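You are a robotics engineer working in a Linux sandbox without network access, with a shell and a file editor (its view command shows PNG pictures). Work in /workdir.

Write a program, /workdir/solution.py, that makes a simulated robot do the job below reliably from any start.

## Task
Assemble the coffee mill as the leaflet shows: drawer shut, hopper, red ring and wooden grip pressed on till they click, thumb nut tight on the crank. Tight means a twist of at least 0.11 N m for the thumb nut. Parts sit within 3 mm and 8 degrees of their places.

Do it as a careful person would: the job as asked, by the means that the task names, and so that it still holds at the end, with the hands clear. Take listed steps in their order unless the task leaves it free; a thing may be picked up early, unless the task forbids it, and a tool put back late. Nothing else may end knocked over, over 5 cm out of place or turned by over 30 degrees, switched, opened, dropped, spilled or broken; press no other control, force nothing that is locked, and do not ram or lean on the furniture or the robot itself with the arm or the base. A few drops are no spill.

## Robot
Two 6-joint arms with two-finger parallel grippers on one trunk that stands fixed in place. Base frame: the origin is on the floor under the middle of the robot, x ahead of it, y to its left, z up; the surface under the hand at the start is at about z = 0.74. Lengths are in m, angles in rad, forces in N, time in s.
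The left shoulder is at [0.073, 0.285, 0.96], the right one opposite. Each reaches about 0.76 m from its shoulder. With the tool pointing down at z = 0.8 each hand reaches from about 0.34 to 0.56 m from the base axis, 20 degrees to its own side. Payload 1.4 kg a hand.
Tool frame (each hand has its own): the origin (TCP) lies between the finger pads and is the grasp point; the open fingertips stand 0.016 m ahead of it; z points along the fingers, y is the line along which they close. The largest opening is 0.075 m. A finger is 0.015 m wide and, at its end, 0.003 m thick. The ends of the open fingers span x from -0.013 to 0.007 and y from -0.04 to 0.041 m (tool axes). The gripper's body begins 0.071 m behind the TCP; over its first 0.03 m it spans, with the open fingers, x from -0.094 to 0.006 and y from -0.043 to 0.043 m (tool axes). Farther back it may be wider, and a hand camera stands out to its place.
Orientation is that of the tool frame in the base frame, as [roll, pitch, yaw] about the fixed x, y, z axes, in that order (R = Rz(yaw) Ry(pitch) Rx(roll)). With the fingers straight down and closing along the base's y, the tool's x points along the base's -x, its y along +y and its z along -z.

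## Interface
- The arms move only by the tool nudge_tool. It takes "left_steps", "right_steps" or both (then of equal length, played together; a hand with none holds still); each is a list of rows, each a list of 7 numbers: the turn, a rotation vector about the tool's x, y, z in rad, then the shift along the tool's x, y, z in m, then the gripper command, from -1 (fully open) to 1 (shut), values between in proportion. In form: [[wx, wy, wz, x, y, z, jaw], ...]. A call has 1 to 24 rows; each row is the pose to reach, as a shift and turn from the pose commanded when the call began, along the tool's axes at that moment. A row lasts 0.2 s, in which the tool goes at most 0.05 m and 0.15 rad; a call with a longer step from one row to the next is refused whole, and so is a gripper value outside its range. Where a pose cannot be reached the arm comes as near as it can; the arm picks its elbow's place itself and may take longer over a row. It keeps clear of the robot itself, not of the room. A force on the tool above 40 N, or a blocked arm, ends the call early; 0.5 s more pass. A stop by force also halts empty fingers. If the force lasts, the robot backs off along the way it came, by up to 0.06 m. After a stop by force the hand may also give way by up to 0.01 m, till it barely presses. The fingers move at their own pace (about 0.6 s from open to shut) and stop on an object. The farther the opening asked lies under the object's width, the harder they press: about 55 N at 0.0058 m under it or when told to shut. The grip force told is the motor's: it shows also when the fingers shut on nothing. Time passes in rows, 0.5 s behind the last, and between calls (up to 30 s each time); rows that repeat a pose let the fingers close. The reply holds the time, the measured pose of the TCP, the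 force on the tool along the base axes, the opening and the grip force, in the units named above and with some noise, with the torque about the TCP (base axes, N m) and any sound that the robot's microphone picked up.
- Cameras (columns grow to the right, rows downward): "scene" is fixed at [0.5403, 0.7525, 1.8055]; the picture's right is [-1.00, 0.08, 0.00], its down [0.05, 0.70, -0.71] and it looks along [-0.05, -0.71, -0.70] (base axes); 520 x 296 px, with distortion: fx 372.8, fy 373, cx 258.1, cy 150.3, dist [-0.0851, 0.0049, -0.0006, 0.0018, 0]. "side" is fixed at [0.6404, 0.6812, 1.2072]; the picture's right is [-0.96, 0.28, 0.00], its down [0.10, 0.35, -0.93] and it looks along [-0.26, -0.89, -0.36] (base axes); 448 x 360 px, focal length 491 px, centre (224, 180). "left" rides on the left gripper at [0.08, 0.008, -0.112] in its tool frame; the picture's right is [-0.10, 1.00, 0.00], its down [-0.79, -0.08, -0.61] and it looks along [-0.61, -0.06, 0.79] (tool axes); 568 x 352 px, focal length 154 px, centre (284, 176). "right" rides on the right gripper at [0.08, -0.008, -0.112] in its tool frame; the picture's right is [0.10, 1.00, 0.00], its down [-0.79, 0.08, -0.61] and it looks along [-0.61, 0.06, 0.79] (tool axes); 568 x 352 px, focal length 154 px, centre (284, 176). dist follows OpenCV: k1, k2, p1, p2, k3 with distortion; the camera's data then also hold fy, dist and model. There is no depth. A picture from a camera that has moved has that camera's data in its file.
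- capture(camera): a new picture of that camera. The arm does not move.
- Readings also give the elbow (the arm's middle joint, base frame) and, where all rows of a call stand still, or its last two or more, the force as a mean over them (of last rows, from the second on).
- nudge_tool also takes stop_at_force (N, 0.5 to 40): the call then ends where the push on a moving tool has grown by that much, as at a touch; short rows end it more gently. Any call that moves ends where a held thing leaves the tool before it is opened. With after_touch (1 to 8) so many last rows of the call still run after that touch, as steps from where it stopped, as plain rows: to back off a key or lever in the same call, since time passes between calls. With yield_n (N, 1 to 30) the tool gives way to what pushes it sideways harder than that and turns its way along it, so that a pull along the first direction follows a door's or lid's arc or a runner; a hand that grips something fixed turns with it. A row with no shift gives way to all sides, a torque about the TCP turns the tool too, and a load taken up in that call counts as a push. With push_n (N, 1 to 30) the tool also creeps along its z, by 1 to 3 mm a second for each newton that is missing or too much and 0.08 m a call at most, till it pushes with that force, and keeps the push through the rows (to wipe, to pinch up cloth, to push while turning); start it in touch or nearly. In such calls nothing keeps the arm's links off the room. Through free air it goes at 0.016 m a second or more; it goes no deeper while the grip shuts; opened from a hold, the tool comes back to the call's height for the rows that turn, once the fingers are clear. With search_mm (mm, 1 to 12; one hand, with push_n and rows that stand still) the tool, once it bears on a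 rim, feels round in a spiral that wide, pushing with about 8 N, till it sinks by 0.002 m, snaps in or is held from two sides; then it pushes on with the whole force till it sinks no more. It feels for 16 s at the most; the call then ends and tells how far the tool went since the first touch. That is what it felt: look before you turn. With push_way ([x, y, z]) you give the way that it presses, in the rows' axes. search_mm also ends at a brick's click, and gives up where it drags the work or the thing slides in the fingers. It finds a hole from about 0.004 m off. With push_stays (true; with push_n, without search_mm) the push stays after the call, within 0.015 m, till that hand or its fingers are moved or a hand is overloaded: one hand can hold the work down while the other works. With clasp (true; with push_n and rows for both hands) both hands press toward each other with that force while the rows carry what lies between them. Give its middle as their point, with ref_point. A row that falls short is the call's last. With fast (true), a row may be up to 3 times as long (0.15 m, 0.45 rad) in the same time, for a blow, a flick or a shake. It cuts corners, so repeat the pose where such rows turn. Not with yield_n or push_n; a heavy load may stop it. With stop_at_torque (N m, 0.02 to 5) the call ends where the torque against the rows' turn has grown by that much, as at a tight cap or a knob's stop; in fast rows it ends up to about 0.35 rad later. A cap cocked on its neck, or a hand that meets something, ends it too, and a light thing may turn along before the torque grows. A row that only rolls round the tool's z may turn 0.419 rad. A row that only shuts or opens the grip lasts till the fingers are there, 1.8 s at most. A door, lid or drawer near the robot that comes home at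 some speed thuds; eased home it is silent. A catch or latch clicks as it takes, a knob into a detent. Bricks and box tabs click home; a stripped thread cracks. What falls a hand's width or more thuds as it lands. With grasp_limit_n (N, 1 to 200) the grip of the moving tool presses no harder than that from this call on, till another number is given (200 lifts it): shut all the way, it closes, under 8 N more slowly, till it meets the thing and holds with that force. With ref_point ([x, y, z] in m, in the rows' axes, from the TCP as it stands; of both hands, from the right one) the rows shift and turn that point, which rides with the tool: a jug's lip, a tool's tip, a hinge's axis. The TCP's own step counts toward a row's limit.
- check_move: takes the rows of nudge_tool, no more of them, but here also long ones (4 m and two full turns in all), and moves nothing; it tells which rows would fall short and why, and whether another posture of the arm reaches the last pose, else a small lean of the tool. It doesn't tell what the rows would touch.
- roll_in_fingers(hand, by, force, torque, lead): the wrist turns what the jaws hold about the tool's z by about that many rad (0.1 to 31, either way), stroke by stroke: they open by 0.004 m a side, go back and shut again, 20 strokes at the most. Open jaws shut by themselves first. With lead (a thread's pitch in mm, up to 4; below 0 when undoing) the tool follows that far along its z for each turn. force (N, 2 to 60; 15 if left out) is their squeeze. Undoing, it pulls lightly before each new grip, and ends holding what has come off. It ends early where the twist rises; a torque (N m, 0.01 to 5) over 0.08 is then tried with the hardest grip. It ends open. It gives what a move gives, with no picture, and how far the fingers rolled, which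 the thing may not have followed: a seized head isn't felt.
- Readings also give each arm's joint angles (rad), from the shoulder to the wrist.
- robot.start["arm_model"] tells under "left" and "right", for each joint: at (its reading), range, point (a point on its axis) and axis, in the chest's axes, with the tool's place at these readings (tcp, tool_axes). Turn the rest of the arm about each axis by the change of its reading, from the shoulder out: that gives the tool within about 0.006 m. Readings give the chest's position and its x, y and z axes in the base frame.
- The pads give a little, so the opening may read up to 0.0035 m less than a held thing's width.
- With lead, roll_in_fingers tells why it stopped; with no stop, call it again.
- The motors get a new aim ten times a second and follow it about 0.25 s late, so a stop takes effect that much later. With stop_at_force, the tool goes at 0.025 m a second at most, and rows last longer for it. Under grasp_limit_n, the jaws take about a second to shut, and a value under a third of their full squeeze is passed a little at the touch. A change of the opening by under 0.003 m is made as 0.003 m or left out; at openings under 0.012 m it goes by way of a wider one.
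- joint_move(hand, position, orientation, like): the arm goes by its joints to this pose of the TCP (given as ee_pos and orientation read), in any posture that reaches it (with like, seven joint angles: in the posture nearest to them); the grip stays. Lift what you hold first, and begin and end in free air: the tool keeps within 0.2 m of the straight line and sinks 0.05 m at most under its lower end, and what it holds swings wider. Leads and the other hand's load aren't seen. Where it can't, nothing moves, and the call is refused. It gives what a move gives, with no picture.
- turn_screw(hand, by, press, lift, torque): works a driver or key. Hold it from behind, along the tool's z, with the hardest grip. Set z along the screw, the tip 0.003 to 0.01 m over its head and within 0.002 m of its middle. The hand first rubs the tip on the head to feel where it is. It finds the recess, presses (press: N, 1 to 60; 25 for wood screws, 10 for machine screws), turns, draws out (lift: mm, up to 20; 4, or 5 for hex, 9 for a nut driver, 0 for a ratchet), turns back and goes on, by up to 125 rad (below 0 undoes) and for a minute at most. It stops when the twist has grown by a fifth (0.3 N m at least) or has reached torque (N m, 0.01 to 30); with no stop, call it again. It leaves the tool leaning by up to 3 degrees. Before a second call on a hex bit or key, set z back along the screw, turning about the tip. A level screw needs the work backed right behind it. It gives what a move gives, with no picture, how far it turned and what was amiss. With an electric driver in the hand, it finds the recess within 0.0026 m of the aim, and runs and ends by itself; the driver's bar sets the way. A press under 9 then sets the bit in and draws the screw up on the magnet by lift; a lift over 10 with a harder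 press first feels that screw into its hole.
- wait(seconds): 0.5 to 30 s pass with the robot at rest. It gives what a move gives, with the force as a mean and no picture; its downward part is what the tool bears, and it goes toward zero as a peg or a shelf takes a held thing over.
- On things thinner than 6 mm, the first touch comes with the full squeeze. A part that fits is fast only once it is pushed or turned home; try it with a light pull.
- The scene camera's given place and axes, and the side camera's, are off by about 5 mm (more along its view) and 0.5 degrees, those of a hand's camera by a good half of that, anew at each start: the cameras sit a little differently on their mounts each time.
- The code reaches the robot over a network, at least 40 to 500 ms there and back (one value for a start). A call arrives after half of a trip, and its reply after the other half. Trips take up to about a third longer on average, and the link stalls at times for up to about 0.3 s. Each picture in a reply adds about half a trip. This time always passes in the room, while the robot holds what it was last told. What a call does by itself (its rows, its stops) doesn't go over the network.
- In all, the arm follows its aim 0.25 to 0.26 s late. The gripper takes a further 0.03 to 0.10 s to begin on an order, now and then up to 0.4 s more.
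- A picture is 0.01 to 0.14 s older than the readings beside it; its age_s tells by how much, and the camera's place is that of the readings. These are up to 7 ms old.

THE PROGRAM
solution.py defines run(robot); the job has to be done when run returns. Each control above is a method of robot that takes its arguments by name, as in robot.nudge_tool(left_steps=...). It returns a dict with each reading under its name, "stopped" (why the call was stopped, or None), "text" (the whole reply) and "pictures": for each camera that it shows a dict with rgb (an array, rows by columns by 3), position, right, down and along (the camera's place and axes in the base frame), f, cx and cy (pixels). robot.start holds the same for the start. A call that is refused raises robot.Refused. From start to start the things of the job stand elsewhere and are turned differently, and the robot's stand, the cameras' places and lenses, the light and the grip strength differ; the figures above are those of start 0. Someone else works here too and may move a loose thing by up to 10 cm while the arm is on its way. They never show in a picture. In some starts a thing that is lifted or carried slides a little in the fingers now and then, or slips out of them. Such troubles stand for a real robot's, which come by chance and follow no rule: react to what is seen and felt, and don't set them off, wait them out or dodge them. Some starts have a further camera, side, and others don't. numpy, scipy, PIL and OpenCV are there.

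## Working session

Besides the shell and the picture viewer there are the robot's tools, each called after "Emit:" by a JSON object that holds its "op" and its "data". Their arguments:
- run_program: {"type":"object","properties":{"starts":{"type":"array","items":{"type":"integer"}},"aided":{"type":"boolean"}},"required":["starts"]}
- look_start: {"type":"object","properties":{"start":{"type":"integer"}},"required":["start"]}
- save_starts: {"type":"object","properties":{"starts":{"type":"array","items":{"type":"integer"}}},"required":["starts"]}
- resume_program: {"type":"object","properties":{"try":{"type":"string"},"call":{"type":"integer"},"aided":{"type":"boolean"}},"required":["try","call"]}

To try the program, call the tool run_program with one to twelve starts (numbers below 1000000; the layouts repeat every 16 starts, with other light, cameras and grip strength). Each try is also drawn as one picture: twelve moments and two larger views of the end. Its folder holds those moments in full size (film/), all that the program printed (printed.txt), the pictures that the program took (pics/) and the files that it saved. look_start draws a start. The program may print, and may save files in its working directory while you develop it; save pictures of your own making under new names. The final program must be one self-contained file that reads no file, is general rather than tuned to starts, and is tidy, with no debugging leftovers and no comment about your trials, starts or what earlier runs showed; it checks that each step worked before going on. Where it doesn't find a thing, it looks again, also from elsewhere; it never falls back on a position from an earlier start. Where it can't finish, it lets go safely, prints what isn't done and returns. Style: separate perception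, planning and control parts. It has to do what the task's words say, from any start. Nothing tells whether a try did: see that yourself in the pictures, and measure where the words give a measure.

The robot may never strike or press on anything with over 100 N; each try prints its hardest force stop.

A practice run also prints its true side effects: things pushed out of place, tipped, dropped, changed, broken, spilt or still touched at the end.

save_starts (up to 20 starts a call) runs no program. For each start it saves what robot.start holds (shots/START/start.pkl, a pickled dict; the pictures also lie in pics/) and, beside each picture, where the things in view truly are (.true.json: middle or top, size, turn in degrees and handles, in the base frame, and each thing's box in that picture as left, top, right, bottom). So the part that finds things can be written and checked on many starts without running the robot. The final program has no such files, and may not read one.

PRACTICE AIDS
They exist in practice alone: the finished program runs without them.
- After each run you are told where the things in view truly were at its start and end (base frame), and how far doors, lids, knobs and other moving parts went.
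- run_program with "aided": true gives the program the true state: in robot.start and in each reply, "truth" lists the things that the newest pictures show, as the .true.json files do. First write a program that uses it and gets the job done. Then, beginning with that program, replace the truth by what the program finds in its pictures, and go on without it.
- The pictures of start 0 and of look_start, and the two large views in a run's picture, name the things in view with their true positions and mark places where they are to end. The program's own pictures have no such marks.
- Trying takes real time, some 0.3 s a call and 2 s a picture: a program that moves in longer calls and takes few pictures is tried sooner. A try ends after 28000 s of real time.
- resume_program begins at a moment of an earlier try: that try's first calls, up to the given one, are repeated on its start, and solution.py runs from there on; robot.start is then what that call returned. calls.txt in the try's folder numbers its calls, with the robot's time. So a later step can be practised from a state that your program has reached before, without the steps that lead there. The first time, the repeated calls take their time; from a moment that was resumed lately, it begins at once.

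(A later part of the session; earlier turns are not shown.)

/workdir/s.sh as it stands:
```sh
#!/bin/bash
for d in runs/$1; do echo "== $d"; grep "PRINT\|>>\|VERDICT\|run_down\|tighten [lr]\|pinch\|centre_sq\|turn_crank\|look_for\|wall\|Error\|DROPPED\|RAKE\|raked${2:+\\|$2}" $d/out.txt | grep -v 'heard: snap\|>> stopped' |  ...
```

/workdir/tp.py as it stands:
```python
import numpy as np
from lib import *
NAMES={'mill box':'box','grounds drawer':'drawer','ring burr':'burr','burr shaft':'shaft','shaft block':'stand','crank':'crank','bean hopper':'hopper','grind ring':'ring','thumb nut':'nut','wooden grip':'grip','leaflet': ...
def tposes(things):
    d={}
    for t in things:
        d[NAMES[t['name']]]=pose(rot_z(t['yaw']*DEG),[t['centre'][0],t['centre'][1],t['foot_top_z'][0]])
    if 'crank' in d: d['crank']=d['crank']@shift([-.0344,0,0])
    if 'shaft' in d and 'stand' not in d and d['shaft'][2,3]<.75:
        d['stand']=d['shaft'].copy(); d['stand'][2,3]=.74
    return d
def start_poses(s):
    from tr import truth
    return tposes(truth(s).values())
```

```bash
cd /workdir && W=230 ./s.sh '047_*' 'moved\|MOVED'
```

```text
== runs/047_start23
 52 RAKE right tilt 55 [17.3 -7.8 41.5] drawer e-t [-5.3 3.4 0.7] yaw 0 tilt 0/0 foot 0
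 59 !! shut the drawer: the drawer isn't where it was
 97 !! shut the drawer: the drawer is out of reach
 97 Not done: shut the drawer, fit the burr, fit the shaft, fit the hopper, fit the ring, fit the crank, tighten the nut, put the grip on, press the grip home, point the crank
 97 VERDICT dr -373,-341,0/96/0 bu -391,-84,0/77/0 sh -251,-230,5/11/0 ho -255,243,0/0/0 ri -259,88,0/0/0 cr -354,46,0/154/0 nu -463,272,0/0/0 gr -437,110,0/0/0
 97 wall 209 cpu 45
== runs/047_start39
 53 RAKE right tilt 55 [14.7 -1.1 36.8] drawer e-t [-0.9 -2.6 0.7] yaw 0 tilt 0/0 foot 0
 61 raked [0.727, -0.169, 0.762] -125.0
 61 !! shut the drawer: no grasp for the drawer where it was
 68 RAKE right tilt 44 [ 3.9 -14.6 39.4] drawer e-t [-1.9 -2.6 0.7] yaw -0 tilt 0/0 foot 0
 76 raked [0.668, -0.15, 0.762] -124.0
 76 !! shut the drawer: no grasp for the drawer where it was
166 VERDICT dr -1,-21,10/0/0 bu -396,-81,0/77/0 sh -256,-226,5/11/0 ho -260,246,0/0/0 ri -264,91,0/0/0 cr -359,49,0/154/0 nu -468,276,0/0/0 gr -443,115,0/0/0
166 wall 429 cpu 48
== runs/047_start55
 33 !! stand the box ready: the box isn't where it was
 57 RAKE right tilt 55 [17.3 -7.7 41.5] drawer e-t [-4. -4.7 0.6] yaw 0 tilt 0/0 foot 0
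 65 raked [0.716, -0.153, 0.762] -128.0
 65 !! shut the drawer: no grasp for the drawer where it was
 72 RAKE right tilt 44 [ 11.5 -15.2 32.1] drawer e-t [-4.9 -4.5 0.6] yaw 0 tilt 0/0 foot 0
 78 raked [0.654, -0.153, 0.762] -130.0
 78 !! shut the drawer: no grasp for the drawer where it was
159 VERDICT dr -0,-21,10/0/0 bu -393,-121,0/78/0 sh -251,-264,5/12/0 ho -263,208,0/1/0 ri -264,53,0/0/0 cr -359,10,0/155/0 nu -472,234,0/0/0 gr -443,74,0/0/0
159 wall 371 cpu 51
== runs/047_start7
 51 RAKE right tilt 55 [14.7 -1.2 36.8] drawer e-t [-2.5 4.4 0.7] yaw 1 tilt 0/0 foot 0
 60 raked [0.724, -0.167, 0.762] -119.0
 60 !! shut the drawer: no grasp for the drawer where it was
136 VERDICT dr 1,-21,10/0/0 bu -393,-89,0/77/0 sh -253,-235,5/11/0 ho -257,238,0/0/0 ri -261,83,0/0/0 cr -356,41,0/154/0 nu -465,267,0/0/0 gr -440,106,0/0/0
136 wall 334 cpu 38
```

```bash
cd /workdir && cat src/e_planning.py
```

```text
# ======================================================================================
# Planning: grasps
# ======================================================================================

# Where a part may be held (mm, degrees). The fingertips go up to `bite` beyond the point and stay above
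# `floor`. The part can be fitted to the mill if the tool's tilt is under `fitting_tilt`, else only carried.
# With `rim`, the hand is rolled a quarter turn and pinches the near side of a rim of that radius.
# Fingers that close ASKEW on flat sides turn the part into line with them.
# SIDEWAYS and OVERTURNED tilts are for toppled parts.
TILTS, SIDEWAYS, OVERTURNED = np.r_[-66:42:6, 42:54:2, 54:67:3], np.r_[-140:-66:6, 72:147:6], np.r_[132:235:6]
Grip = namedtuple("Grip", "point floor headings width opening cost fitting_tilt bite tilts rim",
                  defaults=(0, 14, TILTS, 0))
ALL_ROUND = np.arange(0, 360, 15)
ALONG_X, ALONG_Y, ASKEW = (0, 180), (90, 270), (15, 30, 150, 165, 195, 210, 330, 345)
ABOUT_X, NEAR_X, NEAR_Y = (ALL_ROUND[np.abs(wrap(ALL_ROUND - way, 180)) < span]
                           for way, span in ((0, 20), (0, 65), (90, 65)))
GRIPS = {
    "box": [Grip((0, 0, 91), 86, NEAR_X, 54.8, 75, 0)],
    "drawer": [*(Grip((x, -35.2, 33), 22, ALONG_X, 11.6, 30, 0, 40) for x in (-17, 17)),
               *(Grip((x, y, 34), 18, ALONG_Y, 4, 26, cost) for x in (-30, 30) for y, cost in ((5, 0.3), (48, 0.8))),
               *(Grip((x, 57.5, 34), 18, ALONG_X, 4, 26, 0.7) for x in (-15, 15))],
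    "burr": [Grip((0, 0, 16.5), 12, NEAR_X, 37.6, 58, 0, 55), Grip((0, 0, 17.5), 12, ALL_ROUND, 37.6, 58, 1, 0, 4),
             Grip((0, 0, 12), 0, NEAR_X, 37.6, 58, 2, 0, 4, SIDEWAYS),
             Grip((0, 0, 5), -99, ALONG_Y, 51.2, 66, 2, 0, 4, SIDEWAYS),
             Grip((0, 0, 8), -99, NEAR_X, 37.6, 58, 2, 0, 4, OVERTURNED)],
    "shaft": [Grip((0, 0, 84), 60, ALL_ROUND, 8, 32, 0, 65),
              *(Grip((0, 0, z), -99, ALONG_X, 8, 24, 0.5, 70, 4.5, np.r_[TILTS, SIDEWAYS]) for z in (58, 72)),
              Grip((0, 0, 62), -99, (-10, 10, 170, 190), 8, 20, 1.5, 0, 4, np.r_[TILTS, SIDEWAYS])],
    "hopper": [Grip((0, 0, 55), 42, ALONG_X, 17.4, 38, 0, 35), Grip((0, 0, 55), 42, ASKEW, 17.4, 38, 0.5),
               Grip((-21, 0, 55), 46, (0,), 9.4, 28, 1), Grip((21, 0, 55), 46, (180,), 9.4, 28, 1),
               Grip((0, 0, 48.5), 30, NEAR_Y, 4, 26, 2, 0, 11, np.arange(30, 53, 3), 42.3)],
    "ring": [Grip((0, 0, 7), 2, ALL_ROUND, 29, 50, 0, 35, 10), Grip((0, 0, 10), 2, ALL_ROUND, 29, 50, 1, 0, 4),
             Grip((0, 0, 7), -99, ABOUT_X, 29, 44, 1.5, 0, 4, SIDEWAYS)],
    "crank": [Grip((0, 0, 6), 2, ALONG_X, 18.6, 40, 0.3, 40), Grip((20, 0, 7), 2, ALONG_X, 11.4, 34, 0, 40),
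              Grip((35, 0, 7), 2, ASKEW, 11.4, 38, 0.6), Grip((35, 0, 6.1), -99, NEAR_Y, 4.9, 18, 2, 0, 3, [90], 1),
              Grip((42, 0, 6), -99, ALONG_X, 11.4, 34, 2, 0, 4, OVERTURNED)],
    "nut": [Grip((0, 0, 7), 2.5, ALL_ROUND, 23.4, 44, 0, 1, 9), Grip((0, 0, 9), 2.5, ALL_ROUND, 23.4, 44, 1, 0, 4),
            Grip((0, 0, 7), -99, ABOUT_X, 23.4, 38, 1.5, 0, 4, SIDEWAYS),
            Grip((0, 0, 6), -99, ALL_ROUND, 23.4, 38, 1.5, 0, 4, OVERTURNED)],
    "grip": [Grip((0, 0, 26), 14, ALL_ROUND, 29.8, 50, 0, 35, 11), Grip((0, 0, 26), 14, ALL_ROUND, 29.8, 50, 1, 0, 5),
             Grip((0, 0, 26), -99, ABOUT_X, 29.8, 44, 1.5, 0, 5, SIDEWAYS)],
}
Grasp = namedtuple("Grasp", "approach tool width opening cost fits")

# The outermost corners of one half of the shut hand, and the part of the opening by which each moves out.
HAND_CORNERS = np.array([*((x * MM, y * MM, z * MM, 0.5) for z, *xs, _, y in FINGER_SECTIONS[::4] for x in xs),
                         (-0.1, 0.05, -0.062, 0), (0.006, 0.05, -0.062, 0), (0.113, 0.025, -0.11, 0)])


def grasps_of(name):
    """Tool poses in the part's frame, before and after the fingers close, at which the open hand clears the part."""
    found = []
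    for grip in GRIPS[name]:
        heading, tilt, roll = np.multiply(grid(grip.headings, grip.tilts, [-90, 90] if grip.rim else [0]), DEG)
        depth = grip.point[2] - grip.floor - 5.5 * np.abs(np.sin(tilt))
        overlap = np.clip(depth / np.maximum(np.cos(tilt), 0.1), 4, grip.bite)
        lift = np.maximum(overlap * np.cos(tilt) - depth, 0)
        R = tool_axes(0 * tilt, tilt) @ rot_z(roll)
        hand = pose(R, (np.outer(lift, UP) - (16 - overlap)[:, None] * R[..., 2] - [grip.rim, 0, 0]) * MM)
        approach, tool = (pose(rot_z(turn), np.array(grip.point) * MM) @ hand
                          for turn in (heading, heading - wrap(heading, np.pi) * (grip.headings is ASKEW)))
        cost = grip.cost + 20 * (tilt - tilt.min()) ** 2 * (grip.rim > 0)
        found.append([approach, tool, *np.outer([grip.width * MM, grip.opening * MM], np.ones(len(R))), cost,
                      np.abs(tilt) < grip.fitting_tilt * DEG])
    grasps = Grasp(*map(np.concatenate, zip(*found)))
    clear = gaps(hand_shapes(grasps.approach, grasps.opening), [(SHAPES[name], np.eye(4))], 3 * MM) > 1.4 * MM
    return Grasp(*(a[clear] for a in grasps))


# ======================================================================================
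# Planning: transfers, paths and viewpoints
# ======================================================================================

class Setback(Exception):
    """A step didn't go as planned."""


class NoWay(Setback):
    """No plan was found, or the arm couldn't follow it."""


Transfer = namedtuple("Transfer", "cost hand grasp goal")
LEAST_ROOM, TRAVEL_GAP, ARM_GAP, HOLD_GAP, RAKE_GAPS = 0.09, 30 * MM, 15 * MM, 5 * MM, (2 * MM, 24 * MM)
LIFT, RAKE_WAY, NEARLY_SHUT, DEAD_END = 40 * MM, 70 * MM, 4 * MM, 10.0
REST = np.array([-0.1, 0.0, 1.7, 1.15, np.pi / 2, 0.0])
BACK_OFF = shift([0, 0, -40 * MM])
DRAWER_MOUTH = shift(np.array([0, -135, 11]) * MM)
BOX_ROOM, DRAWER_ROOM = Shape(block(78, 78, (-9, 99), TABLE)), Shape(block(54, (-205, 0), (-9, 99), TABLE))


def rooms_against(name):
    """The spaces round the box that this thing has to stay out of."""
    return [BOX_ROOM] if name == "drawer" else [BOX_ROOM, DRAWER_ROOM]


def raised(T, height):
    return shift(np.multiply.outer(height, UP)) @ T


def within_limits(q, room=LEAST_ROOM):
    return np.clip(q, JOINT_LOW + room, JOINT_HIGH - room)


def joint_line(hand, start, end, step):
    """Joint vectors after `start` up to `end`, between which no part of the hand goes much over `step`."""
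    T = forward(hand, np.linspace(start, end, 9))
    way = norm(np.diff(apply(T, np.array([[0, 0, 0], [0.1, 0, -0.13], [-0.1, 0, -0.1]])), axis=0)).max() * 8
    return np.linspace(start, end, int(way / step) + 2)[1:]


class Planner:
    """Chooses how to move, from what the world is believed to be."""

    def __init__(self, world):
        self.world = world
        self.random = np.random.default_rng(0)
        self.grasps = {name: grasps_of(name) for name in GRIPS}
        self.ways_barred = Counter()

    def clearance(self, hand, q, opening, without=(), load=None, other_parked=False, keep_clear=()):
        """For a stack of joint readings: how near the arm and its load come to anything."""
        world = self.world
        moving = world.arm_shapes(hand, q, opening)[:-1]
        if load:
            moving.append((SHAPES[load], moving[2][1] @ inv(world.tool(hand)) @ world.pose(load)))
        fixed = world.thing_bodies([*without, *(world.group(load) if load else [])]) + [(TRUNK, np.eye(4)), *keep_clear]
        other = world.arm_shapes(OTHER[hand], REST, FULL_OPENING) if other_parked else world.arm_bodies(OTHER[hand])
        spare = ARM_GAP if other_parked else 0
        gap = np.minimum(gaps(moving, fixed, TRAVEL_GAP), gaps(moving, other, TRAVEL_GAP + spare) - spare)
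        heights = [(T[:, 2, :3] @ shape.corners.T).min(1) + T[:, 2, 3] - TABLE_Z for shape, T in moving]
        return np.min([gap, *heights[2 if without else 0:]], axis=0)

    def reach_costs(self, name, hand, tools, rise, steepness=1.0):
        """For tool poses by place and grasp: how awkward it is for the arm to hold the part there and `rise` above."""
        grasps = self.grasps[name]
        q, above = (self.world.joints_for(hand, T) for T in (tools, raised(tools, rise)))
        room = np.minimum(joint_room(q), joint_room(above))
        tilt = np.arctan2(-tools[..., 2, 0], -tools[..., 2, 2])
        cost = 2 * steepness * (tilt - 0.2) ** 2 + 0.15 * q[..., 5] ** 2 + 4 * np.maximum(0.25 - room, 0) + grasps.cost
        along_x, along_y, along_z, height = np.moveaxis(tools[..., 2, :], -1, 0)
        slopes = np.stack([along_x, -np.abs(along_y), along_z, -np.abs(along_y) * grasps.opening], -1)
        over_table = height + (slopes @ HAND_CORNERS.T).min(-1) > TABLE_Z + 0.7 * MM
        return np.where((room > LEAST_ROOM) & over_table, cost, np.inf)

    def crowding_costs(self, name, hand, tools, rise, costs, touching=()):
        """Adds to these costs for how near the hand comes to other things."""
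        costs, ignored = costs.copy(), [*self.world.group(name), *touching]
        place, grasp = np.nonzero(np.isfinite(costs))
        if len(place):
            tools, opening = tools[place, grasp], self.grasps[name].opening[grasp]
            _, first, same = np.unique(tools.reshape(-1, 16).round(4) + 0.0, True, True, axis=0)
            gap = np.min([self.clearance(hand, self.world.joints_for(hand, raised(tools[first], height)),
                                         opening[first], ignored, other_parked=True)
                          for height in (0, rise)], axis=0)
            costs[place, grasp] += np.where(gap > HOLD_GAP, 2 * (1 - gap / TRAVEL_GAP) ** 3, np.inf)[same.ravel()]
        return costs

    def holding(self, name, places):
        return places[:, None] @ self.grasps[name].tool

    def fitting_costs(self, name, places, rise, touching=(), hands=HANDS):
        tools, costs = self.holding(name, places), {}
        for hand in HANDS:
            reach = np.where(self.grasps[name].fits & (hand in hands),
                             self.reach_costs(name, hand, tools, rise, 3), np.inf)
            costs[hand] = self.crowding_costs(name, hand, tools, rise, reach, touching)
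        return costs

    def pick_costs(self, name):
        """By hand and grasp. For a part that is held already, only the present grasp counts."""
        world, grasps, holder = self.world, self.grasps[name], self.world.holder(name)
        if holder:
            miss = (np.abs((world.pose(name) @ grasps.tool - world.tool(holder)) * [1, 1, 1, 50]).sum((1, 2))
                    + 0.3 * grasps.cost)
            return {hand: np.where((miss == miss.min()) & (hand == holder), 0, np.inf)[None] for hand in HANDS}
        tools = (world.pose(name) @ grasps.approach)[None]
        return {hand: self.crowding_costs(name, hand, tools, LIFT, self.reach_costs(name, hand, tools, LIFT, 0.3))
                + self.ways_barred[name, hand] for hand in HANDS}

    def discourage(self, name, grasp):
        """Makes a grasp that has failed, and its neighbours, dearer."""
        grasps = self.grasps[name]
        grasps.cost[np.abs((grasps.approach - grasp.approach) * [1, 1, 1, 30]).max((1, 2)) < 0.15] += 1

    def best_of(self, name, goals, costs):
        """The cheapest transfer from tables of costs by hand, goal and grasp."""
        hand = min(costs, key=lambda h: costs[h].min())
        goal, grasp = np.unravel_index(costs[hand].argmin(), costs[hand].shape)
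        return Transfer(costs[hand].min(), hand, Grasp(*(a[grasp] for a in self.grasps[name])), goals[goal])

    def transfer(self, name, goals, goal_costs):
        """The best way to take the part straight to one of the goals."""
        pick = self.pick_costs(name)
        return self.best_of(name, goals, {hand: pick[hand] + goal_costs[hand] for hand in HANDS})

    def free_spots(self, name, rest, keep_clear):
        """Places on the table with room for the part in this resting pose, and their costs."""
        world, shape = self.world, SHAPES[name]
        x, y, yaw = grid(np.arange(0.24, 0.56, 0.03), np.arange(-0.54, 0.55, 0.03), ALL_ROUND[::2] * DEG)
        spots = pose(rot_z(yaw), np.c_[x, y, np.full(len(x), TABLE_Z)])[self.random.permutation(len(x))[:1200]]
        margin = (80 if lean_of(rest) > 0.1 else 30) * MM
        spots = spots[world.on_table(apply(spots @ rest, shape.corners + margin * unit(shape.corners - shape.middle)))]
        gap = gaps([(shape, spots @ rest)], [*world.thing_bodies([name]), *keep_clear], 60 * MM)
        spots, gap = spots[gap > 30 * MM][:160], gap[gap > 30 * MM][:160]
        if not len(spots):
            raise NoWay("no free spot for the " + name)
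        return spots, 20 * (60 * MM - gap) + 1.5 * norm(spots[:, :3, 3] - world.pose(name)[:3, 3])

    def by_way_of(self, name, drops, rests, extra, onward):
        """The best transfer to one of the `drops`; its cost includes taking the part on from where it then rests."""
        pick, some = self.pick_costs(name), np.arange(len(drops))
        for closely in (False, True):
            leave, take = {}, {}
            for hand, (costs, places) in itertools.product(HANDS, ((leave, drops), (take, rests))):
                tools = self.holding(name, places[some])
                costs[hand] = (self.reach_costs(name, hand, tools, LIFT, 0.5)
                               + (pick if costs is leave else onward)[hand])
                if closely:
                    costs[hand] = self.crowding_costs(name, hand, tools, LIFT, costs[hand])
            later = np.min([take[hand].min(1) for hand in HANDS], axis=0)
            later = np.minimum(later, DEAD_END + 10 * norm(rests[some, :2, 3] - BETWEEN_ARMS)) + extra[some]
            totals = {hand: leave[hand] + later[:, None] for hand in HANDS}
            if not closely:
                some = np.min([cost.min(1) for cost in totals.values()], axis=0).argsort()[:12]
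        return self.best_of(name, drops[some], totals)

    def stopover(self, name, goal_costs=None, keep_clear=()):
        """The best way to a free spot of the table. A toppled part is set on its edge, from where it tips back."""
        place, plans = self.world.pose(name), []
        rest, spin = RESTS[name][1] if name == "shaft" else nearest_rest(name, lean_of(place)), spin_of(place)
        tipped = nearest_rest(name, rest.tipping).lean
        onward = {hand: goal_costs[hand].min(0) if goal_costs and not tipped else 0 for hand in HANDS}
        if name != "shaft":
            spots, extra = self.free_spots(name, resting(name), keep_clear)
            spins = self.random.choice(ALL_ROUND, len(spots)) * DEG if rest.lean == np.pi else spin
            drops = spots @ resting(name, rest.tipping, spins)
            plans.append(self.by_way_of(name, drops, spots @ resting(name, tipped, spins), extra, onward))
            onward = {hand: 5 + self.reach_costs(name, hand, self.holding(name, drops[:60]), LIFT, 0.5).min(0)
                      for hand in HANDS if rest.lean}
        if onward:
            lying = resting(name, rest.lean, spin)
            spots, extra = self.free_spots(name, lying, keep_clear)
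            plans.append(self.by_way_of(name, spots @ lying, spots @ lying, extra + len(plans), onward))
        return min(plans, key=lambda plan: plan.cost)

    def rake(self, name):
        """The hand, and two tool poses, for moving a thing with shut fingers from where it can't be gripped."""
        world, shape, place, random, plans = self.world, SHAPES[name], self.world.pose(name), self.random, []
        middle, top = apply(place, shape.middle), apply(place, shape.corners)[:, 2].max() - TABLE_Z
        ways = rot_z(np.arange(0, 360, 10) * DEG)[..., 0]
        draws = shift(RAKE_WAY * np.linspace(0, 1, 8)[:, None, None] * ways)
        room = gaps([(shape, T @ place) for T in draws[2:]], world.thing_bodies([name]), 20 * MM).clip(-10 * MM)
        reach = np.min([norm((middle + RAKE_WAY * ways - ARM_BASE[hand])[:, :2]) for hand in HANDS], axis=0)
        way_costs = np.where(world.on_table(middle + 2 * RAKE_WAY * ways[:, None]),
                             100 * ((reach - 0.38) ** 2 - room), np.inf)
        heading, tilt, roll = grid(ALL_ROUND * DEG, np.arange(0, 67, 11) * DEG, np.arange(-90, 91, 45) * DEG)
        axes = tool_axes(heading, tilt) @ rot_z(roll)

        def touches(tools):
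            return gaps(hand_shapes(tools, 0.0), [(shape, place)], MM) < MM

        for hand in HANDS:
            in_reach = joint_room(world.joints_for(hand, pose(axes, middle) @ BACK_OFF)) > LEAST_ROOM
            count = 40000 * in_reach.any()
            R, way = random.choice(axes[in_reach], count), random.integers(len(ways), size=count)
            behind, height = random.uniform([-shape.radius, 0.25 * top], [shape.radius + 0.025, top], (count, 2)).T
            start = pose(R, np.c_[middle[:2] - behind[:, None] * ways[way, :2], TABLE_Z + 3 * MM + height]
                         - 16 * MM * R[..., 2])
            some = np.flatnonzero(joint_room(world.joints_for(hand, start)) > LEAST_ROOM)
            some = some[~(touches(start[some]) | touches(raised(start[some], LIFT / 2)))]
            some = some[touches(shift(6 * MM * ways[way[some]] - 2 * MM * UP) @ start[some])]
            tools, way = draws[:, way[some]] @ start[some], way[some]
            cost = way_costs[way] + height[some] / top + 0.5 * R[some, 2, 2] - touches(raised(tools[1], 4 * MM))
            best = cost.argsort()[:1000]
            if len(best):
                tools = tools[:, best]
                cost = cost[best] + self.ease(hand, [*tools, *raised(tools[[0, -1]], LIFT)], 0.0, [name], (), RAKE_GAPS)
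                plans.append((cost.min(), hand, *tools[[0, -1], cost.argmin()]))
        if not any(np.isfinite(plan[0]) for plan in plans):
            raise NoWay("the %s is out of reach" % name)
        return min(plans, key=lambda plan: plan[0])[1:]

    def site(self):
        """Where to stand the box so that both hands reach it from above, and what lies in the way there."""
        world = self.world
        x, y, yaw = grid([0.3, 0.32, 0.34, 0.36], np.arange(-3, 4) * 0.025, ALL_ROUND * DEG)
        sites = pose(rot_z(yaw), np.c_[x, y, np.full(len(x), TABLE_Z)])
        sites = sites[world.on_table(apply(sites, SHAPES["box"].corners)) & ((sites @ DRAWER_MOUTH)[:, 0, 3] > 0.26)]
        reach = np.sort([norm(sites[:, :2, 3] - ARM_BASE[hand][:2]) for hand in HANDS], axis=0)
        in_way = {name: gaps([(room, sites) for room in rooms_against(name)],
                             [(SHAPES[name], world.pose(name))], MM) <= 0
                  for name in SHAPES if name in world.known - {"box"}}
        extra = (60 * np.maximum(reach[0] - 0.38, 0) + 15 * np.maximum(reach[1] - 0.385, 0)
                 + sum(np.where(blocks, 1 if name in GRIPS else np.inf, 0) for name, blocks in in_way.items()))
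        pick, tools = self.pick_costs("box"), self.holding("box", sites)
        costs = {hand: pick[hand] + self.reach_costs("box", hand, tools, LIFT, 0) + extra[:, None] for hand in HANDS}
        best = np.min(list(costs.values()), axis=(0, 2)).argsort()[:30]
        drawer = np.min(list(self.fitting_costs("drawer", sites[best] @ DRAWER_MOUTH, LIFT, GRIPS).values()),
                        axis=(0, 2))
        plan = self.best_of("box", sites[best], {hand: costs[hand][best] + drawer[:, None] for hand in HANDS})
        index = np.abs(sites - plan.goal).sum((1, 2)).argmin()
        return plan, [name for name in in_way if in_way[name][index]]

    def path(self, hand, goal, load=None):
        """Joint waypoints to the goal that keep well clear of everything."""
        start, opening = self.world.links[hand].q, self.world.opening[hand]
        ends = np.array([start, goal])
        tips = forward(hand, ends)
        end_gaps = self.clearance(hand, ends, opening, load=load)
        nodes = [start, goal]
        for q, T in zip(ends, tips):
            inward = -rot_z(bearing(hand, T[:3, 3]))[:, 0]
            nodes += [within_limits(inverse(hand, shift(up * UP + back * inward) @ T), 0.12)
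                      for up, back in ((.03, 0), (.06, 0), (.1, 0), (.15, 0), (.22, 0),
                                       (.03, .07), (.1, .1), (.22, .1))]
            nodes += [np.r_[q[0], REST[1:]], np.r_[q[0], REST[1:] - [0.1, 0.2, 0, 0, 0]]]
        nodes = np.array(nodes)
        places = forward(hand, nodes)[:, :3, 3]
        lengths = norm(places[:, None] - places) + 0.1 * norm(nodes[:, None] - nodes) + 0.01

        def is_free(i, j, margin):
            q = joint_line(hand, nodes[i], nodes[j], 15 * MM)
            ways = norm(forward(hand, q)[:, None, :3, 3] - tips[:, :3, 3])
            needed = np.minimum((end_gaps - 0.3 * np.abs(end_gaps) - MM + 0.25 * ways).min(1), margin)
            return (self.clearance(hand, q, opening, load=load) >= needed).all()

        for margin in (0.95 * TRAVEL_GAP, 0.5 * TRAVEL_GAP):
            edges, checked = lengths.copy(), {}
            while True:
                came_from = dijkstra(edges, indices=1, return_predecessors=True)[1]
                if came_from[0] < 0:
                    break
                route = [0]
                while route[-1] != 1:
                    route.append(came_from[route[-1]])
                for i, j in zip(route, route[1:]):
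                    if (i, j) not in checked:
                        checked[i, j] = is_free(i, j, margin)
                    if not checked[i, j]:
                        edges[i, j] = edges[j, i] = 0
                        break
                else:
                    return nodes[route[1:]]
        raise NoWay("no free path for the %s arm" % hand)

    def viewpoint(self, hand, target, names, slope, across=None, keep_clear=()):
        """Joints from which the hand's camera sees `target` from about `slope` above, crosswise to `across`."""
        world = self.world
        toward = bearing(hand, target)
        azimuth, rise, distance, aside, tilt = grid(toward + np.arange(-80, 81, 20) * DEG,
                                                    slope + np.arange(-1, 3) * 0.2,
                                                    [.15, .18, .22, .27, .34, .45], np.arange(-40, 41, 20) * DEG,
                                                    np.arange(10, 75, 12) * DEG)
        sight = tool_axes(azimuth, np.pi / 2 - rise)[..., 2]
        R, eye = tool_axes(azimuth + aside, tilt), target - distance[:, None] * sight
        tools = pose(R, eye - R @ world.mounts[hand][:3, 3])
        q = world.joints_for(hand, tools)
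        x, y, z = (sight[:, None] @ R @ world.mounts[hand][:3, :3])[:, 0].T
        cost = distance * (6 + 4 * z) + 1.5 * np.abs(rise - slope) + 0.1 * norm(q - REST)
        if across is not None:
            cost += 1.5 * np.cos(azimuth - across) ** 2
        usable = np.flatnonzero((joint_room(q) > 0.15) & (np.abs(x) < 1.1 * z) & (y > -0.7 * z) & (y < 0.5 * z))
        usable = usable[cost[usable].argsort()]
        marks = target + 14 * MM * np.r_[np.eye(3), -np.eye(3)[:2]]
        others = world.thing_bodies(names) + world.arm_bodies(OTHER[hand])[2:]
        for batch in batches(usable, 60):
            for k in batch[self.clearance(hand, q[batch], FULL_OPENING, keep_clear=keep_clear) >= TRAVEL_GAP]:
                depth = cast(others + hand_shapes(tools[k], FULL_OPENING)[:3], eye[k], unit(marks - eye[k]))[0]
                if (depth > norm(marks - eye[k])).all():
                    return q[k]
        raise NoWay("no viewpoint for the %s camera" % hand)

    def ease(self, hand, tools, opening, touching, keep_clear=(), least_and_ample=(HOLD_GAP, 12 * MM)):
        """For stacks of tool poses that the hand goes through in turn: the cost of their tightness."""
        q, (least, ample) = self.world.joints_for(hand, np.array(tools)), least_and_ample
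        room = joint_room(q).min(0)
        gap = np.where(room > LEAST_ROOM, np.inf, 0)
        for row in q:
            if (free := gap > least).any():
                gap[free] = np.minimum(gap[free], self.clearance(hand, row[free], opening, touching, None, True,
                                                                 keep_clear))
        return np.where(gap > least, 10 * np.maximum(0.16 - room, 0) + 100 * np.maximum(ample - gap, 0), np.inf)

    def backstop(self, hand, centre):
        """The tool pose at which the flat, shut fingers lie across the circle that the crank's pin runs on, or None."""
        direction, tilt = grid(-SIDE[hand] * np.arange(0, 121, 15) * DEG, np.arange(62, 79, 4) * DEG)
        R = tool_axes(direction + np.pi - SIDE[hand] * 20 * DEG, tilt) @ rot_z(SIDE[hand] * np.pi / 2)
        tools = pose(R, centre + CRANK_LENGTH * MM * rot_z(direction)[..., 0]) @ shift([0, 0, 4 * MM])
        cost = (self.ease(hand, [tools, raised(tools, LIFT), tools @ BACK_OFF], NEARLY_SHUT, ["nut", "crank"])
                - 0.5 * tilt)
        return tools[cost.argmin()] if np.isfinite(cost.min()) else None

    def pinch(self, hand, middle, opening, keep_clear):
        """The tool pose at which the flat fingers close on the crank's end from above and from below."""
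        inward = np.arctan2(*(self.world.pose("crank")[:3, 3] - middle)[1::-1])
        aside, tilt, roll = np.multiply(grid(np.arange(-75, 76, 15), np.arange(62, 81, 3), [-90, 90]), DEG)
        tools = pose(tool_axes(inward + aside, tilt) @ rot_z(roll), middle) @ shift([4 * MM, 0, -MM])
        cost = self.ease(hand, [tools, tools @ BACK_OFF], opening, ["grip", "crank"], keep_clear)
        if np.isinf(cost.min()):
            raise NoWay("the crank's end is out of reach")
        return tools[(cost + 10 * (tilt - 76 * DEG) ** 2 + 0.3 * aside ** 2).argmin()]

    def reaches_over(self, hand, point):
        return joint_room(self.world.joints_for(hand, pose(tool_axes(bearing(hand, point), 0.0), point))) > LEAST_ROOM

    def poke(self, box, point):
        """The hand, and its axes, that best pushes along the box's y at this point with the flat of its fingers."""
        heading, tilt = grid(yaw_of(box) + np.array([0, np.pi]), np.arange(-24, 37, 6) * DEG)
        R = tool_axes(heading, tilt)
        tools = [pose(R, point + box[:3, :3] @ way) for way in ((0, -HOLD_GAP, 0), (0, -0.065, 0), (0, -0.065, 0.05))]
        costs = {hand: self.ease(hand, tools, 0.0, ["drawer"]) + tilt ** 2
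                 + 0.2 * norm(self.world.joints_for(hand, tools[2]) - self.world.links[hand].q) for hand in HANDS}
        hand = min(HANDS, key=lambda h: costs[h].min())
        if np.isinf(costs[hand].min()):
            raise NoWay("the drawer's knob is out of reach")
        return hand, R[costs[hand].argmin()]
```

```bash
cd /workdir && cat src/g_handling.py
```

```text
# ======================================================================================
# Control: handling things
# ======================================================================================

Hold = namedtuple("Hold", "name arm grasp")
SURVEY = np.array([(-0.35, 0.1, 1.5, 1.0, 1.8, -0.4), (0.2, 0.25, 1.35, 0.9, 1.2, 0.5),
                   (0.6, -0.1, 1.8, 0.85, 1.57, 0), (0.85, 0.15, 1.55, 1.3, 1.57, -0.3)])
WIGGLE_PERIODS, WIGGLE_PHASES = np.array([6, 6, 5, 9, 11, 12]), np.array([np.pi / 2, 0, 0, 0, 0, 0])


def is_displaced(name, T, before):
    step = difference(T, before)
    spun = 0 if name in ROUND else norm(step[3:])
    return norm(step[:3]) > 12 * MM or max(spun, norm(T[:3, 2] - before[:3, 2])) > 15 * DEG


class Handler:
    """Finds things, picks them up, brings them into line and lets them go."""

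    def __init__(self, robot):
        self.world = World(robot.start)
        self.lookout, self.planner = Lookout(robot, self.world), Planner(self.world)
        self.arms = {}
        for hand in HANDS:
            self.arms[hand] = Arm(robot, self.world, hand, self.arms)
        self.first_views = [View(name, picture, robot.start) for name, picture in robot.start["pictures"].items()]
        self.held = None

    def look(self, *cameras):
        """Follows the things. If one seems gone, looks with all cameras, and goes on only if it is still there."""
        world, lookout = self.world, self.lookout
        places = {name: world.pose(name) for name in world.loose() if name in world.known}
        views = lookout.look(*cameras)
        if doubted := [name for name in places if name not in world.known]:
            more = views + lookout.shoot(*(name for name in world.cameras if name not in cameras))
            lookout.review(more)
            lookout.locate(more, PLAIN)
            for name in doubted:
                if name not in world.known or is_displaced(name, world.pose(name), places[name]):
                    raise Setback("the %s isn't where it was" % name)
        return views

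    def travel(self, arm, q, opening=None):
        if opening is not None and abs(arm.opening - opening) > 2 * MM:
            arm.open_to(opening)
        load = self.held.name if self.held and self.held.arm is arm else None
        arm.follow(self.planner.path(arm.hand, q, load), (22 if load else 36) * MM)

    def park(self, arm):
        if np.abs(arm.q - REST).max() > 0.1:
            try:
                self.travel(arm, REST)
            except NoWay:
                self.travel(self.arms[OTHER[arm.hand]], REST)
                self.travel(arm, REST)

    def free_arms(self):
        return [arm for arm in self.arms.values() if not self.held or self.held.arm is not arm]

    def survey(self):
        """Pictures of the whole table from all sides."""
        lookout, views = self.lookout, []
        for arm in self.arms.values():
            self.park(arm)
        for arm in self.free_arms():
            arm.set_jaw(FULL_OPENING)
            for k in np.flatnonzero(self.planner.clearance(arm.hand, SURVEY, FULL_OPENING) >= TRAVEL_GAP):
                self.travel(arm, SURVEY[k])
                views += lookout.shoot(arm.hand, *([] if k % 3 else ["scene"]))
            self.park(arm)
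        return sorted(self.glance() + views, key=lambda view: view.camera != "scene")

    def take_stock(self):
        self.lookout.take_stock(self.survey() + self.first_views)

    def find_missing(self):
        """Looks from where the hands are, then from near where the thing last was, then all over the table."""
        world, lookout, views = self.world, self.lookout, []
        for source, least in ((self.glance, PLAIN), (self.peer, LIKELY), (self.survey, LIKELY),
                              *[(list, POSSIBLE)] * 3):
            if lost := world.missing():
                views += source()
                lookout.review(views)
                lookout.locate(views, least)
                for name in lost:
                    if name in TOPPLED and name in world.known:
                        views += self.inspect(name)

    def glance(self):
        return self.lookout.shoot(*self.lookout.fixed_cameras, *HANDS)

    def inspect(self, name):
        """A close look from two sides, to tell whether a part is there and how it lies."""
        middle, views = apply(self.world.pose(name), SHAPES[name].middle), []
        arm = min(self.free_arms(), key=lambda arm: norm(middle - ARM_BASE[arm.hand]))
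        with contextlib.suppress(NoWay):
            self.park(self.arms[OTHER[arm.hand]])
            for across in bearing(arm.hand, middle) + np.array([-45, 45]) * DEG:
                self.travel(arm, self.planner.viewpoint(arm.hand, middle, [name], 0.6, across), FULL_OPENING)
                views += self.lookout.shoot(arm.hand)
        if views:
            self.lookout.reconsider(name, views)
        return views

    def peer(self):
        name, views = self.world.missing()[0], []
        spot = np.r_[self.world.pose(name)[:2, 3], TABLE_Z + 20 * MM]
        anywhere_near = [(Shape(drum(170, (0, 130), TABLE)), shift(spot))]
        for arm in self.free_arms():
            with contextlib.suppress(NoWay):
                self.travel(arm, self.planner.viewpoint(arm.hand, spot, [], 0.9, keep_clear=anywhere_near))
                views += self.lookout.shoot(arm.hand)
                self.park(arm)
        return views + self.lookout.shoot(*self.lookout.fixed_cameras)

    def find_opening(self):
        """Looks at the box's sides in turn, till one is seen to have the opening."""
        views = []
        for side in self.world.pose("box") @ QUARTER_TURNS:
            point = apply(side, np.array([0, -72, 36]) * MM)
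            arm = min(self.arms.values(), key=lambda arm: (ARM_BASE[arm.hand] - point) @ side[:3, 1])
            with contextlib.suppress(NoWay):
                self.park(self.arms[OTHER[arm.hand]])
                self.travel(arm, self.planner.viewpoint(arm.hand, point, [], 0.5, yaw_of(side)), FULL_OPENING)
                views += self.look(arm.hand)
                if self.lookout.face_box(views):
                    return

    def write_off(self, name):
        """The thing is loose from now on, and has to be found anew."""
        self.world.put(name, self.world.pose(name), np.ones(6))
        self.world.forget(name)

    def recover(self):
        """After a setback: a dropped part written off, the hands up and out of touch."""
        if self.held:
            name, arm, grasp = self.held
            arm.bear(arm.load)
            if arm.opening < max(grasp.width / 4, 1.2 * MM):
                self.write_off(name)
                self.held, arm.load = None, 0.0
        for arm in sorted(self.arms.values(), key=lambda arm: -arm.tool[2, 3]):
            if np.abs(arm.q - REST).max() > 0.1:
                if arm in self.free_arms() and arm.jaw > 0.99:
                    arm.open_to(arm.opening + 20 * MM)
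                with contextlib.suppress(NoWay):
                    self.rise(arm)
        for arm in self.free_arms():
            if arm.jaw > -1:
                arm.open_to(FULL_OPENING)

    def rise(self, arm):
        if abs(arm.tool[2, 1]) > 0.85 and arm in self.free_arms():
            arm.slide(arm.tool @ BACK_OFF)
        tools = raised(arm.tool, np.arange(0, 0.111, 0.01))
        q = arm.joints_for(tools)
        gap = gaps(self.world.arm_shapes(arm.hand, q, arm.opening), self.world.arm_bodies(OTHER[arm.hand]), TRAVEL_GAP)
        usable = (joint_room(q) > LEAST_ROOM) & (tools[:, 2, 3] < TABLE_Z + 0.28) & (gap > min(gap[0] - MM, ARM_GAP))
        arm.slide(tools[np.cumprod(usable[1:]).sum()])

    def tool_for(self, T):
        """The tool pose that brings the held thing to T."""
        return T @ inv(self.world.pose(self.held.name)) @ self.held.arm.tool

    def reach_for(self, name, arm, grasp):
        """Brings the open fingers round the part, looking on the way."""
        world, place = self.world, self.world.pose(name)
        self.travel(arm, arm.joints_for(raised(place @ grasp.approach, LIFT)), grasp.opening)
        for height, tolerance, tries in ((LIFT, 2 * MM, 1), (0, MM, 4)):
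            world.loosen(name, spread(1, 0, 0, 0.5))
            views = self.look(arm.hand)
            self.lookout.mend_spin(name, views if height else [], 3.5)
            if self.lookout.matches.get(name, 1) < HARDLY_SEEN:
                self.write_off(name)
            if name not in world.known or is_displaced(name, world.pose(name), place):
                raise Setback("the %s isn't as it was" % name)
            arm.settle(raised(world.pose(name) @ grasp.approach, height), tolerance, tries)
            if height:
                arm.slide(raised(world.pose(name) @ grasp.approach, 3 * MM))

    def pick(self, name, plan):
        world, arm, grasp = self.world, self.arms[plan.hand], plan.grasp
        self.park(self.arms[OTHER[arm.hand]])
        if self.held:
            return
        try:
            self.reach_for(name, arm, grasp)
        except NoWay:
            self.planner.ways_barred[name, arm.hand] += 1 + self.planner.ways_barred[name, arm.hand]
            self.planner.discourage(name, grasp)
            raise
        arm.open_to(0, GENTLE_SQUEEZE if name in ROUND + TWO_ENDED and grasp.width > 15 * MM else FULL_SQUEEZE)
        if not max(grasp.width - 4.5 * MM, 0.8 * MM) < arm.opening < grasp.width + 5 * MM:
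            world.loosen(name, spread(4, 0, 0, 8))
            self.planner.discourage(name, grasp)
            if name in TOPPLED and name in world.loose():
                self.write_off(name)
            raise Setback("the fingers didn't get the %s" % name)
        world.put(name, world.pose(name) @ grasp.approach @ inv(grasp.tool), spread(1.3, 1, 1, 3),
                  world.tools[arm.hand])
        self.held, top = Hold(name, arm, grasp), raised(arm.tool, LIFT)
        arm.bear(sum(WEIGHT[part] for part in world.group(name)))
        arm.slide(top)
        arm.settle(top, 3 * MM, 2)
        self.check_hold()

    def check_hold(self, *more_cameras):
        name, arm, grasp = self.held
        if arm.opening < max(grasp.width / 4, 0.8 * MM):
            raise Setback("the %s has slipped out" % name)
        self.world.loosen(name, spread(0.3, 0.3, 0.3, 0.3))
        return self.look(arm.hand, *more_cameras)

    def let_sink(self):
        """Lets the held part sink into its seat where the fingers can't follow, and takes it again."""
        name, arm, grasp = self.held
        arm.bear(0)
        arm.open_to(grasp.opening)
        arm.open_to(0)
        arm.bear(WEIGHT[name])
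        self.world.loosen(name, spread(1, 4, 1, 2))
        self.check_hold(OTHER[arm.hand])

    def carry(self, T):
        self.travel(self.held.arm, self.held.arm.joints_for(self.tool_for(T)))

    def set_down(self, goal):
        name, arm, _ = self.held
        self.carry(raised(goal, LIFT))
        self.check_hold()
        arm.settle(self.tool_for(raised(goal, LIFT)), 3 * MM, 2)
        arm.slide(self.tool_for(raised(goal, 6 * MM)))
        arm.slide(self.tool_for(raised(goal, -2 * MM)), 2 * MM)
        arm.bear(0)
        self.release(settled(name, self.world.pose(name)), spread(2 + 3 * (lean_of(goal) > 0), 0.1, 0.02, 2))
        if abs(nearest_rest(name, lean_of(goal)).lean - lean_of(goal)) > DEG:
            self.write_off(name)
        self.look(arm.hand)

    def release(self, place, sigma, on=None, rise=LIFT):
        name, arm, grasp = self.held
        self.world.put(name, place, sigma, self.world.things.get(on))
        self.held = None
        arm.open_to(grasp.opening)
        arm.slide(raised(arm.tool, rise))

    def rake(self, name):
        hand, start, end = self.planner.rake(name)
        arm, place = self.arms[hand], self.world.pose(name)
        self.park(self.arms[OTHER[hand]])
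        self.travel(arm, arm.joints_for(raised(start, LIFT)), 0)
        self.look(hand)
        mended = shift((self.world.pose(name) - place)[:3, 3])
        arm.slide(mended @ start, 4 * MM)
        arm.settle(mended @ start, 2 * MM, 2)
        self.write_off(name)
        arm.slide(mended @ end, 4 * MM, -UP)
        arm.slide(raised(end, LIFT))

    def move(self, name, plan):
        if not np.isfinite(plan.cost):
            if name in self.world.loose() and not self.held:
                self.rake(name)
            raise NoWay("no grasp for the %s where it was" % name)
        self.pick(name, plan)
        self.set_down(plan.goal)
        self.find_missing()
        if name not in self.world.known:
            raise Setback("the %s is lost" % name)

    def put_away(self):
        """Frees the hand that holds something. An upright shaft goes back into its stand."""
        name, arm, _ = self.held
        plan = self.planner.stopover(name)
        if name != "shaft" or np.isfinite(plan.cost):
            return self.move(name, plan)

        def place(height):
            return raised(self.world.pose("stand") @ SHAFT_IN_STAND, height) @ pose(rot_z(turn))

        turn = (bearing(arm.hand, self.world.pose("stand")[:3, 3]) - bearing(arm.hand, arm.tool[:3, 3])
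                + yaw_of(self.world.pose(name)) - yaw_of(self.world.pose("stand")))
        self.carry(place(LIFT))
        self.align(functools.partial(place, 25 * MM), MM)
        self.insert(place, MM, -UP, np.array([2 * MM, 2 * MM, 0, 0, 0, 0]))
        arm.bear(0)
        self.release(place(0), spread(0.5, 0.3, 0.7, 3), "stand")

    def fetch(self, name, goals, rise, touching=(), hands=HANDS):
        """Takes the part so that it can be fitted at one of the goals, by way of the table if need be; tells which."""
        world, planner = self.world, self.planner
        for _ in range(6):
            costs = planner.fitting_costs(name, goals, rise, touching, hands)
            plan = planner.transfer(name, goals, costs)
            if plan.cost > (20 if name == "shaft" else 1.5):
                detour = planner.stopover(name, costs, [(BOX_ROOM, world.pose("box"))])
                if not detour.cost + 0.5 >= plan.cost or np.isinf(plan.cost):
                    self.move(name, detour)
                    continue
            self.pick(name, plan)
            return np.abs(goals - plan.goal).sum((1, 2)).argmin()
        raise NoWay("no grasp by which the %s can be fitted" % name)

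    def watch(self, point, names, places):
        """Brings the free hand's camera to see `point` from the side, clear of the held part's coming places."""
        world, arm = self.world, self.held.arm
        other, sight = self.arms[OTHER[arm.hand]], point - world.cameras[arm.hand].pose[:3, 3]
        taken = [piece for T in places for piece in world.arm_shapes(arm.hand, arm.joints_for(self.tool_for(T)), 0.05)]
        other.set_jaw(FULL_OPENING)
        with contextlib.suppress(NoWay):
            self.travel(other, self.planner.viewpoint(other.hand, point, names, 0.3, np.arctan2(*sight[1::-1]), taken))

    def align(self, target, tolerance, *more_cameras):
        """Looks and corrects till the held part is at target()."""
        arm = self.held.arm
        if arm.squeeze < FULL_SQUEEZE:
            arm.open_to(0)
        for _ in range(4):
            views = self.check_hold(*more_cameras)
            if arm.miss(self.tool_for(target())) < 1.3 * tolerance:
                break
            arm.settle(self.tool_for(target()), tolerance, 5)
        return views

    def insert(self, place, end, force, swing, pivot=(0, 0, 0)):
        """Moves the held part along place(distance to go) as far as `end`; tells what is left to go.

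        Where it sticks, it is pushed with `force` and wiggled about the pivot by growing multiples of `swing`.
        """
        name, arm, _ = self.held
        way, pivot = unit(place(0)[:3, 3] - place(10 * MM)[:3, 3]), shift(pivot)
        rows, effort = np.arange(1, ROWS_PER_CALL + 1)[:, None], 0
        wiggle = (np.sin(2 * np.pi * rows / WIGGLE_PERIODS + WIGGLE_PHASES)
                  * np.abs(np.sin(np.pi * rows / len(rows))) ** 0.5)

        def to_go():
            return (place(0)[:3, 3] - self.world.pose(name)[:3, 3]) @ way

        for _ in range(30):
            left = to_go()
            if left < end + (2 * MM if effort > 1 else 0) or effort > 4:
                break
            if effort:
                poses = [place(left) @ twisted(pivot, step) @ inv(pivot) for step in effort * wiggle * swing]
                q = arm.joints_for(self.tool_for(np.array(poses)))
                arm.play(arm.aims_for(q) + arm.strain(q, force))
            else:
                distances = np.linspace(left, max(left - 12 * MM, end - 3 * MM), 9)[1:]
                arm.play(arm.leading_aims([self.tool_for(place(distance)) for distance in distances]))
            effort = effort + 1 if left - to_go() < (2 if effort else 6) * MM else 0
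        return to_go()
```

```bash
cd /workdir && cat o.sh; ./o.sh 047_start23 50 66 | cut -c1-260; cat t38.py
```

```text
#!/bin/bash
# o.sh RUNGLOB [from-call] [to-call]: compact out.txt ; X=regex to drop
for d in runs/$1; do echo "== $d"; grep -v '^    [a-z~^]\|^  File\|Traceback' $d/out.txt | grep -v "${X:-^$}" | awk -v a=${2:-0} -v b=${3:-99999} '($1+0>=a && $1+0<=b) || $1+0==0' | sed 's/  */ /g; s/ e-t / /g; s/\[ /[/g; s/ \]/]/g; s/PRINT //; s/Setback with/!!/' | uniq | cut -c1-${W:-150}; done
== runs/047_start23
 52 RAKE right tilt 55 [17.3 -7.8 41.5] drawer [-5.3 3.4 0.7] yaw 0 tilt 0/0 foot 0
 56 look right shaft 0.19 drawer 0.04 right 0.44
 59 Setback in trying to shut the drawer: the drawer isn't where it was
 66 find 0.41 col 0.41 4 drawer [-627.9 -495.7 0.7] yaw -36 tilt 0/0 foot 0
import pickle,sys,time,numpy as np
from lib import *
from tp import start_poses
np.set_printoptions(precision=0,suppress=True)
def world_of(n):
    w=World(pickle.load(open(f'shots/{n}/start.pkl','rb')))
    for nm,T in start_poses(n).items():
        if nm in SHAPES: w.put(nm,T,spread(1,1,1,1))
    try:
        d=pickle.load(open(f'v/world{n+16}.pkl','rb')); w.table=d['table']; w.fixtures=[Body(LEAFLET,T,None) for T in d['fix']]
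    except Exception: pass
    return w
def show(p,w,name):
    c=p.pick_costs(name); h=min(c,key=lambda h:c[h].min()); g=p.grasps[name]; k=c[h].argmin(); o='grasp %.1f w%.0f'%(c[h].min(),g.width[k]*1e3)
    try:
        hand,a,b=p.rake(name); l=inv(w.pose(name))@a
        o+=' | rake %s tilt %.0f roll %.0f tip %s way %s room %.2f'%(hand,np.degrees(np.arccos(-a[2,2])),np.degrees(np.arcsin(a[2,1])),apply(l,[0,0,.016])*1e3,(b-a)[:2,3]*1e3,joint_room(w.joints_for(hand,a)))
    except NoWay as e: o+=' | '+str(e)
    return o
def at(name,x,y,yaw): return pose(rot_z(yaw*DEG),[x,y,TABLE_Z])@resting(name)
if __name__=='__main__':
    w=world_of(7); p=Planner(w); w.put('box',at('box',.308,-.043,135),spread(1,1,1,1))
    for x,y,yaw in [(.769,-.125,-127),(.818,-.156,164),(.767,-.165,-127),(.764,-.183,-127),(.828,-.113,-172),(.811,-.192,148),(.751,-.171,147)]+[(.76,-.125,a) for a in range(0,360,30)]:
        w.put('drawer',at('drawer',x,y,yaw),spread(1,1,1,1)); t=time.time(); print(x,y,yaw,show(p,w,'drawer'),'%.1fs'%(time.time()-t))
```

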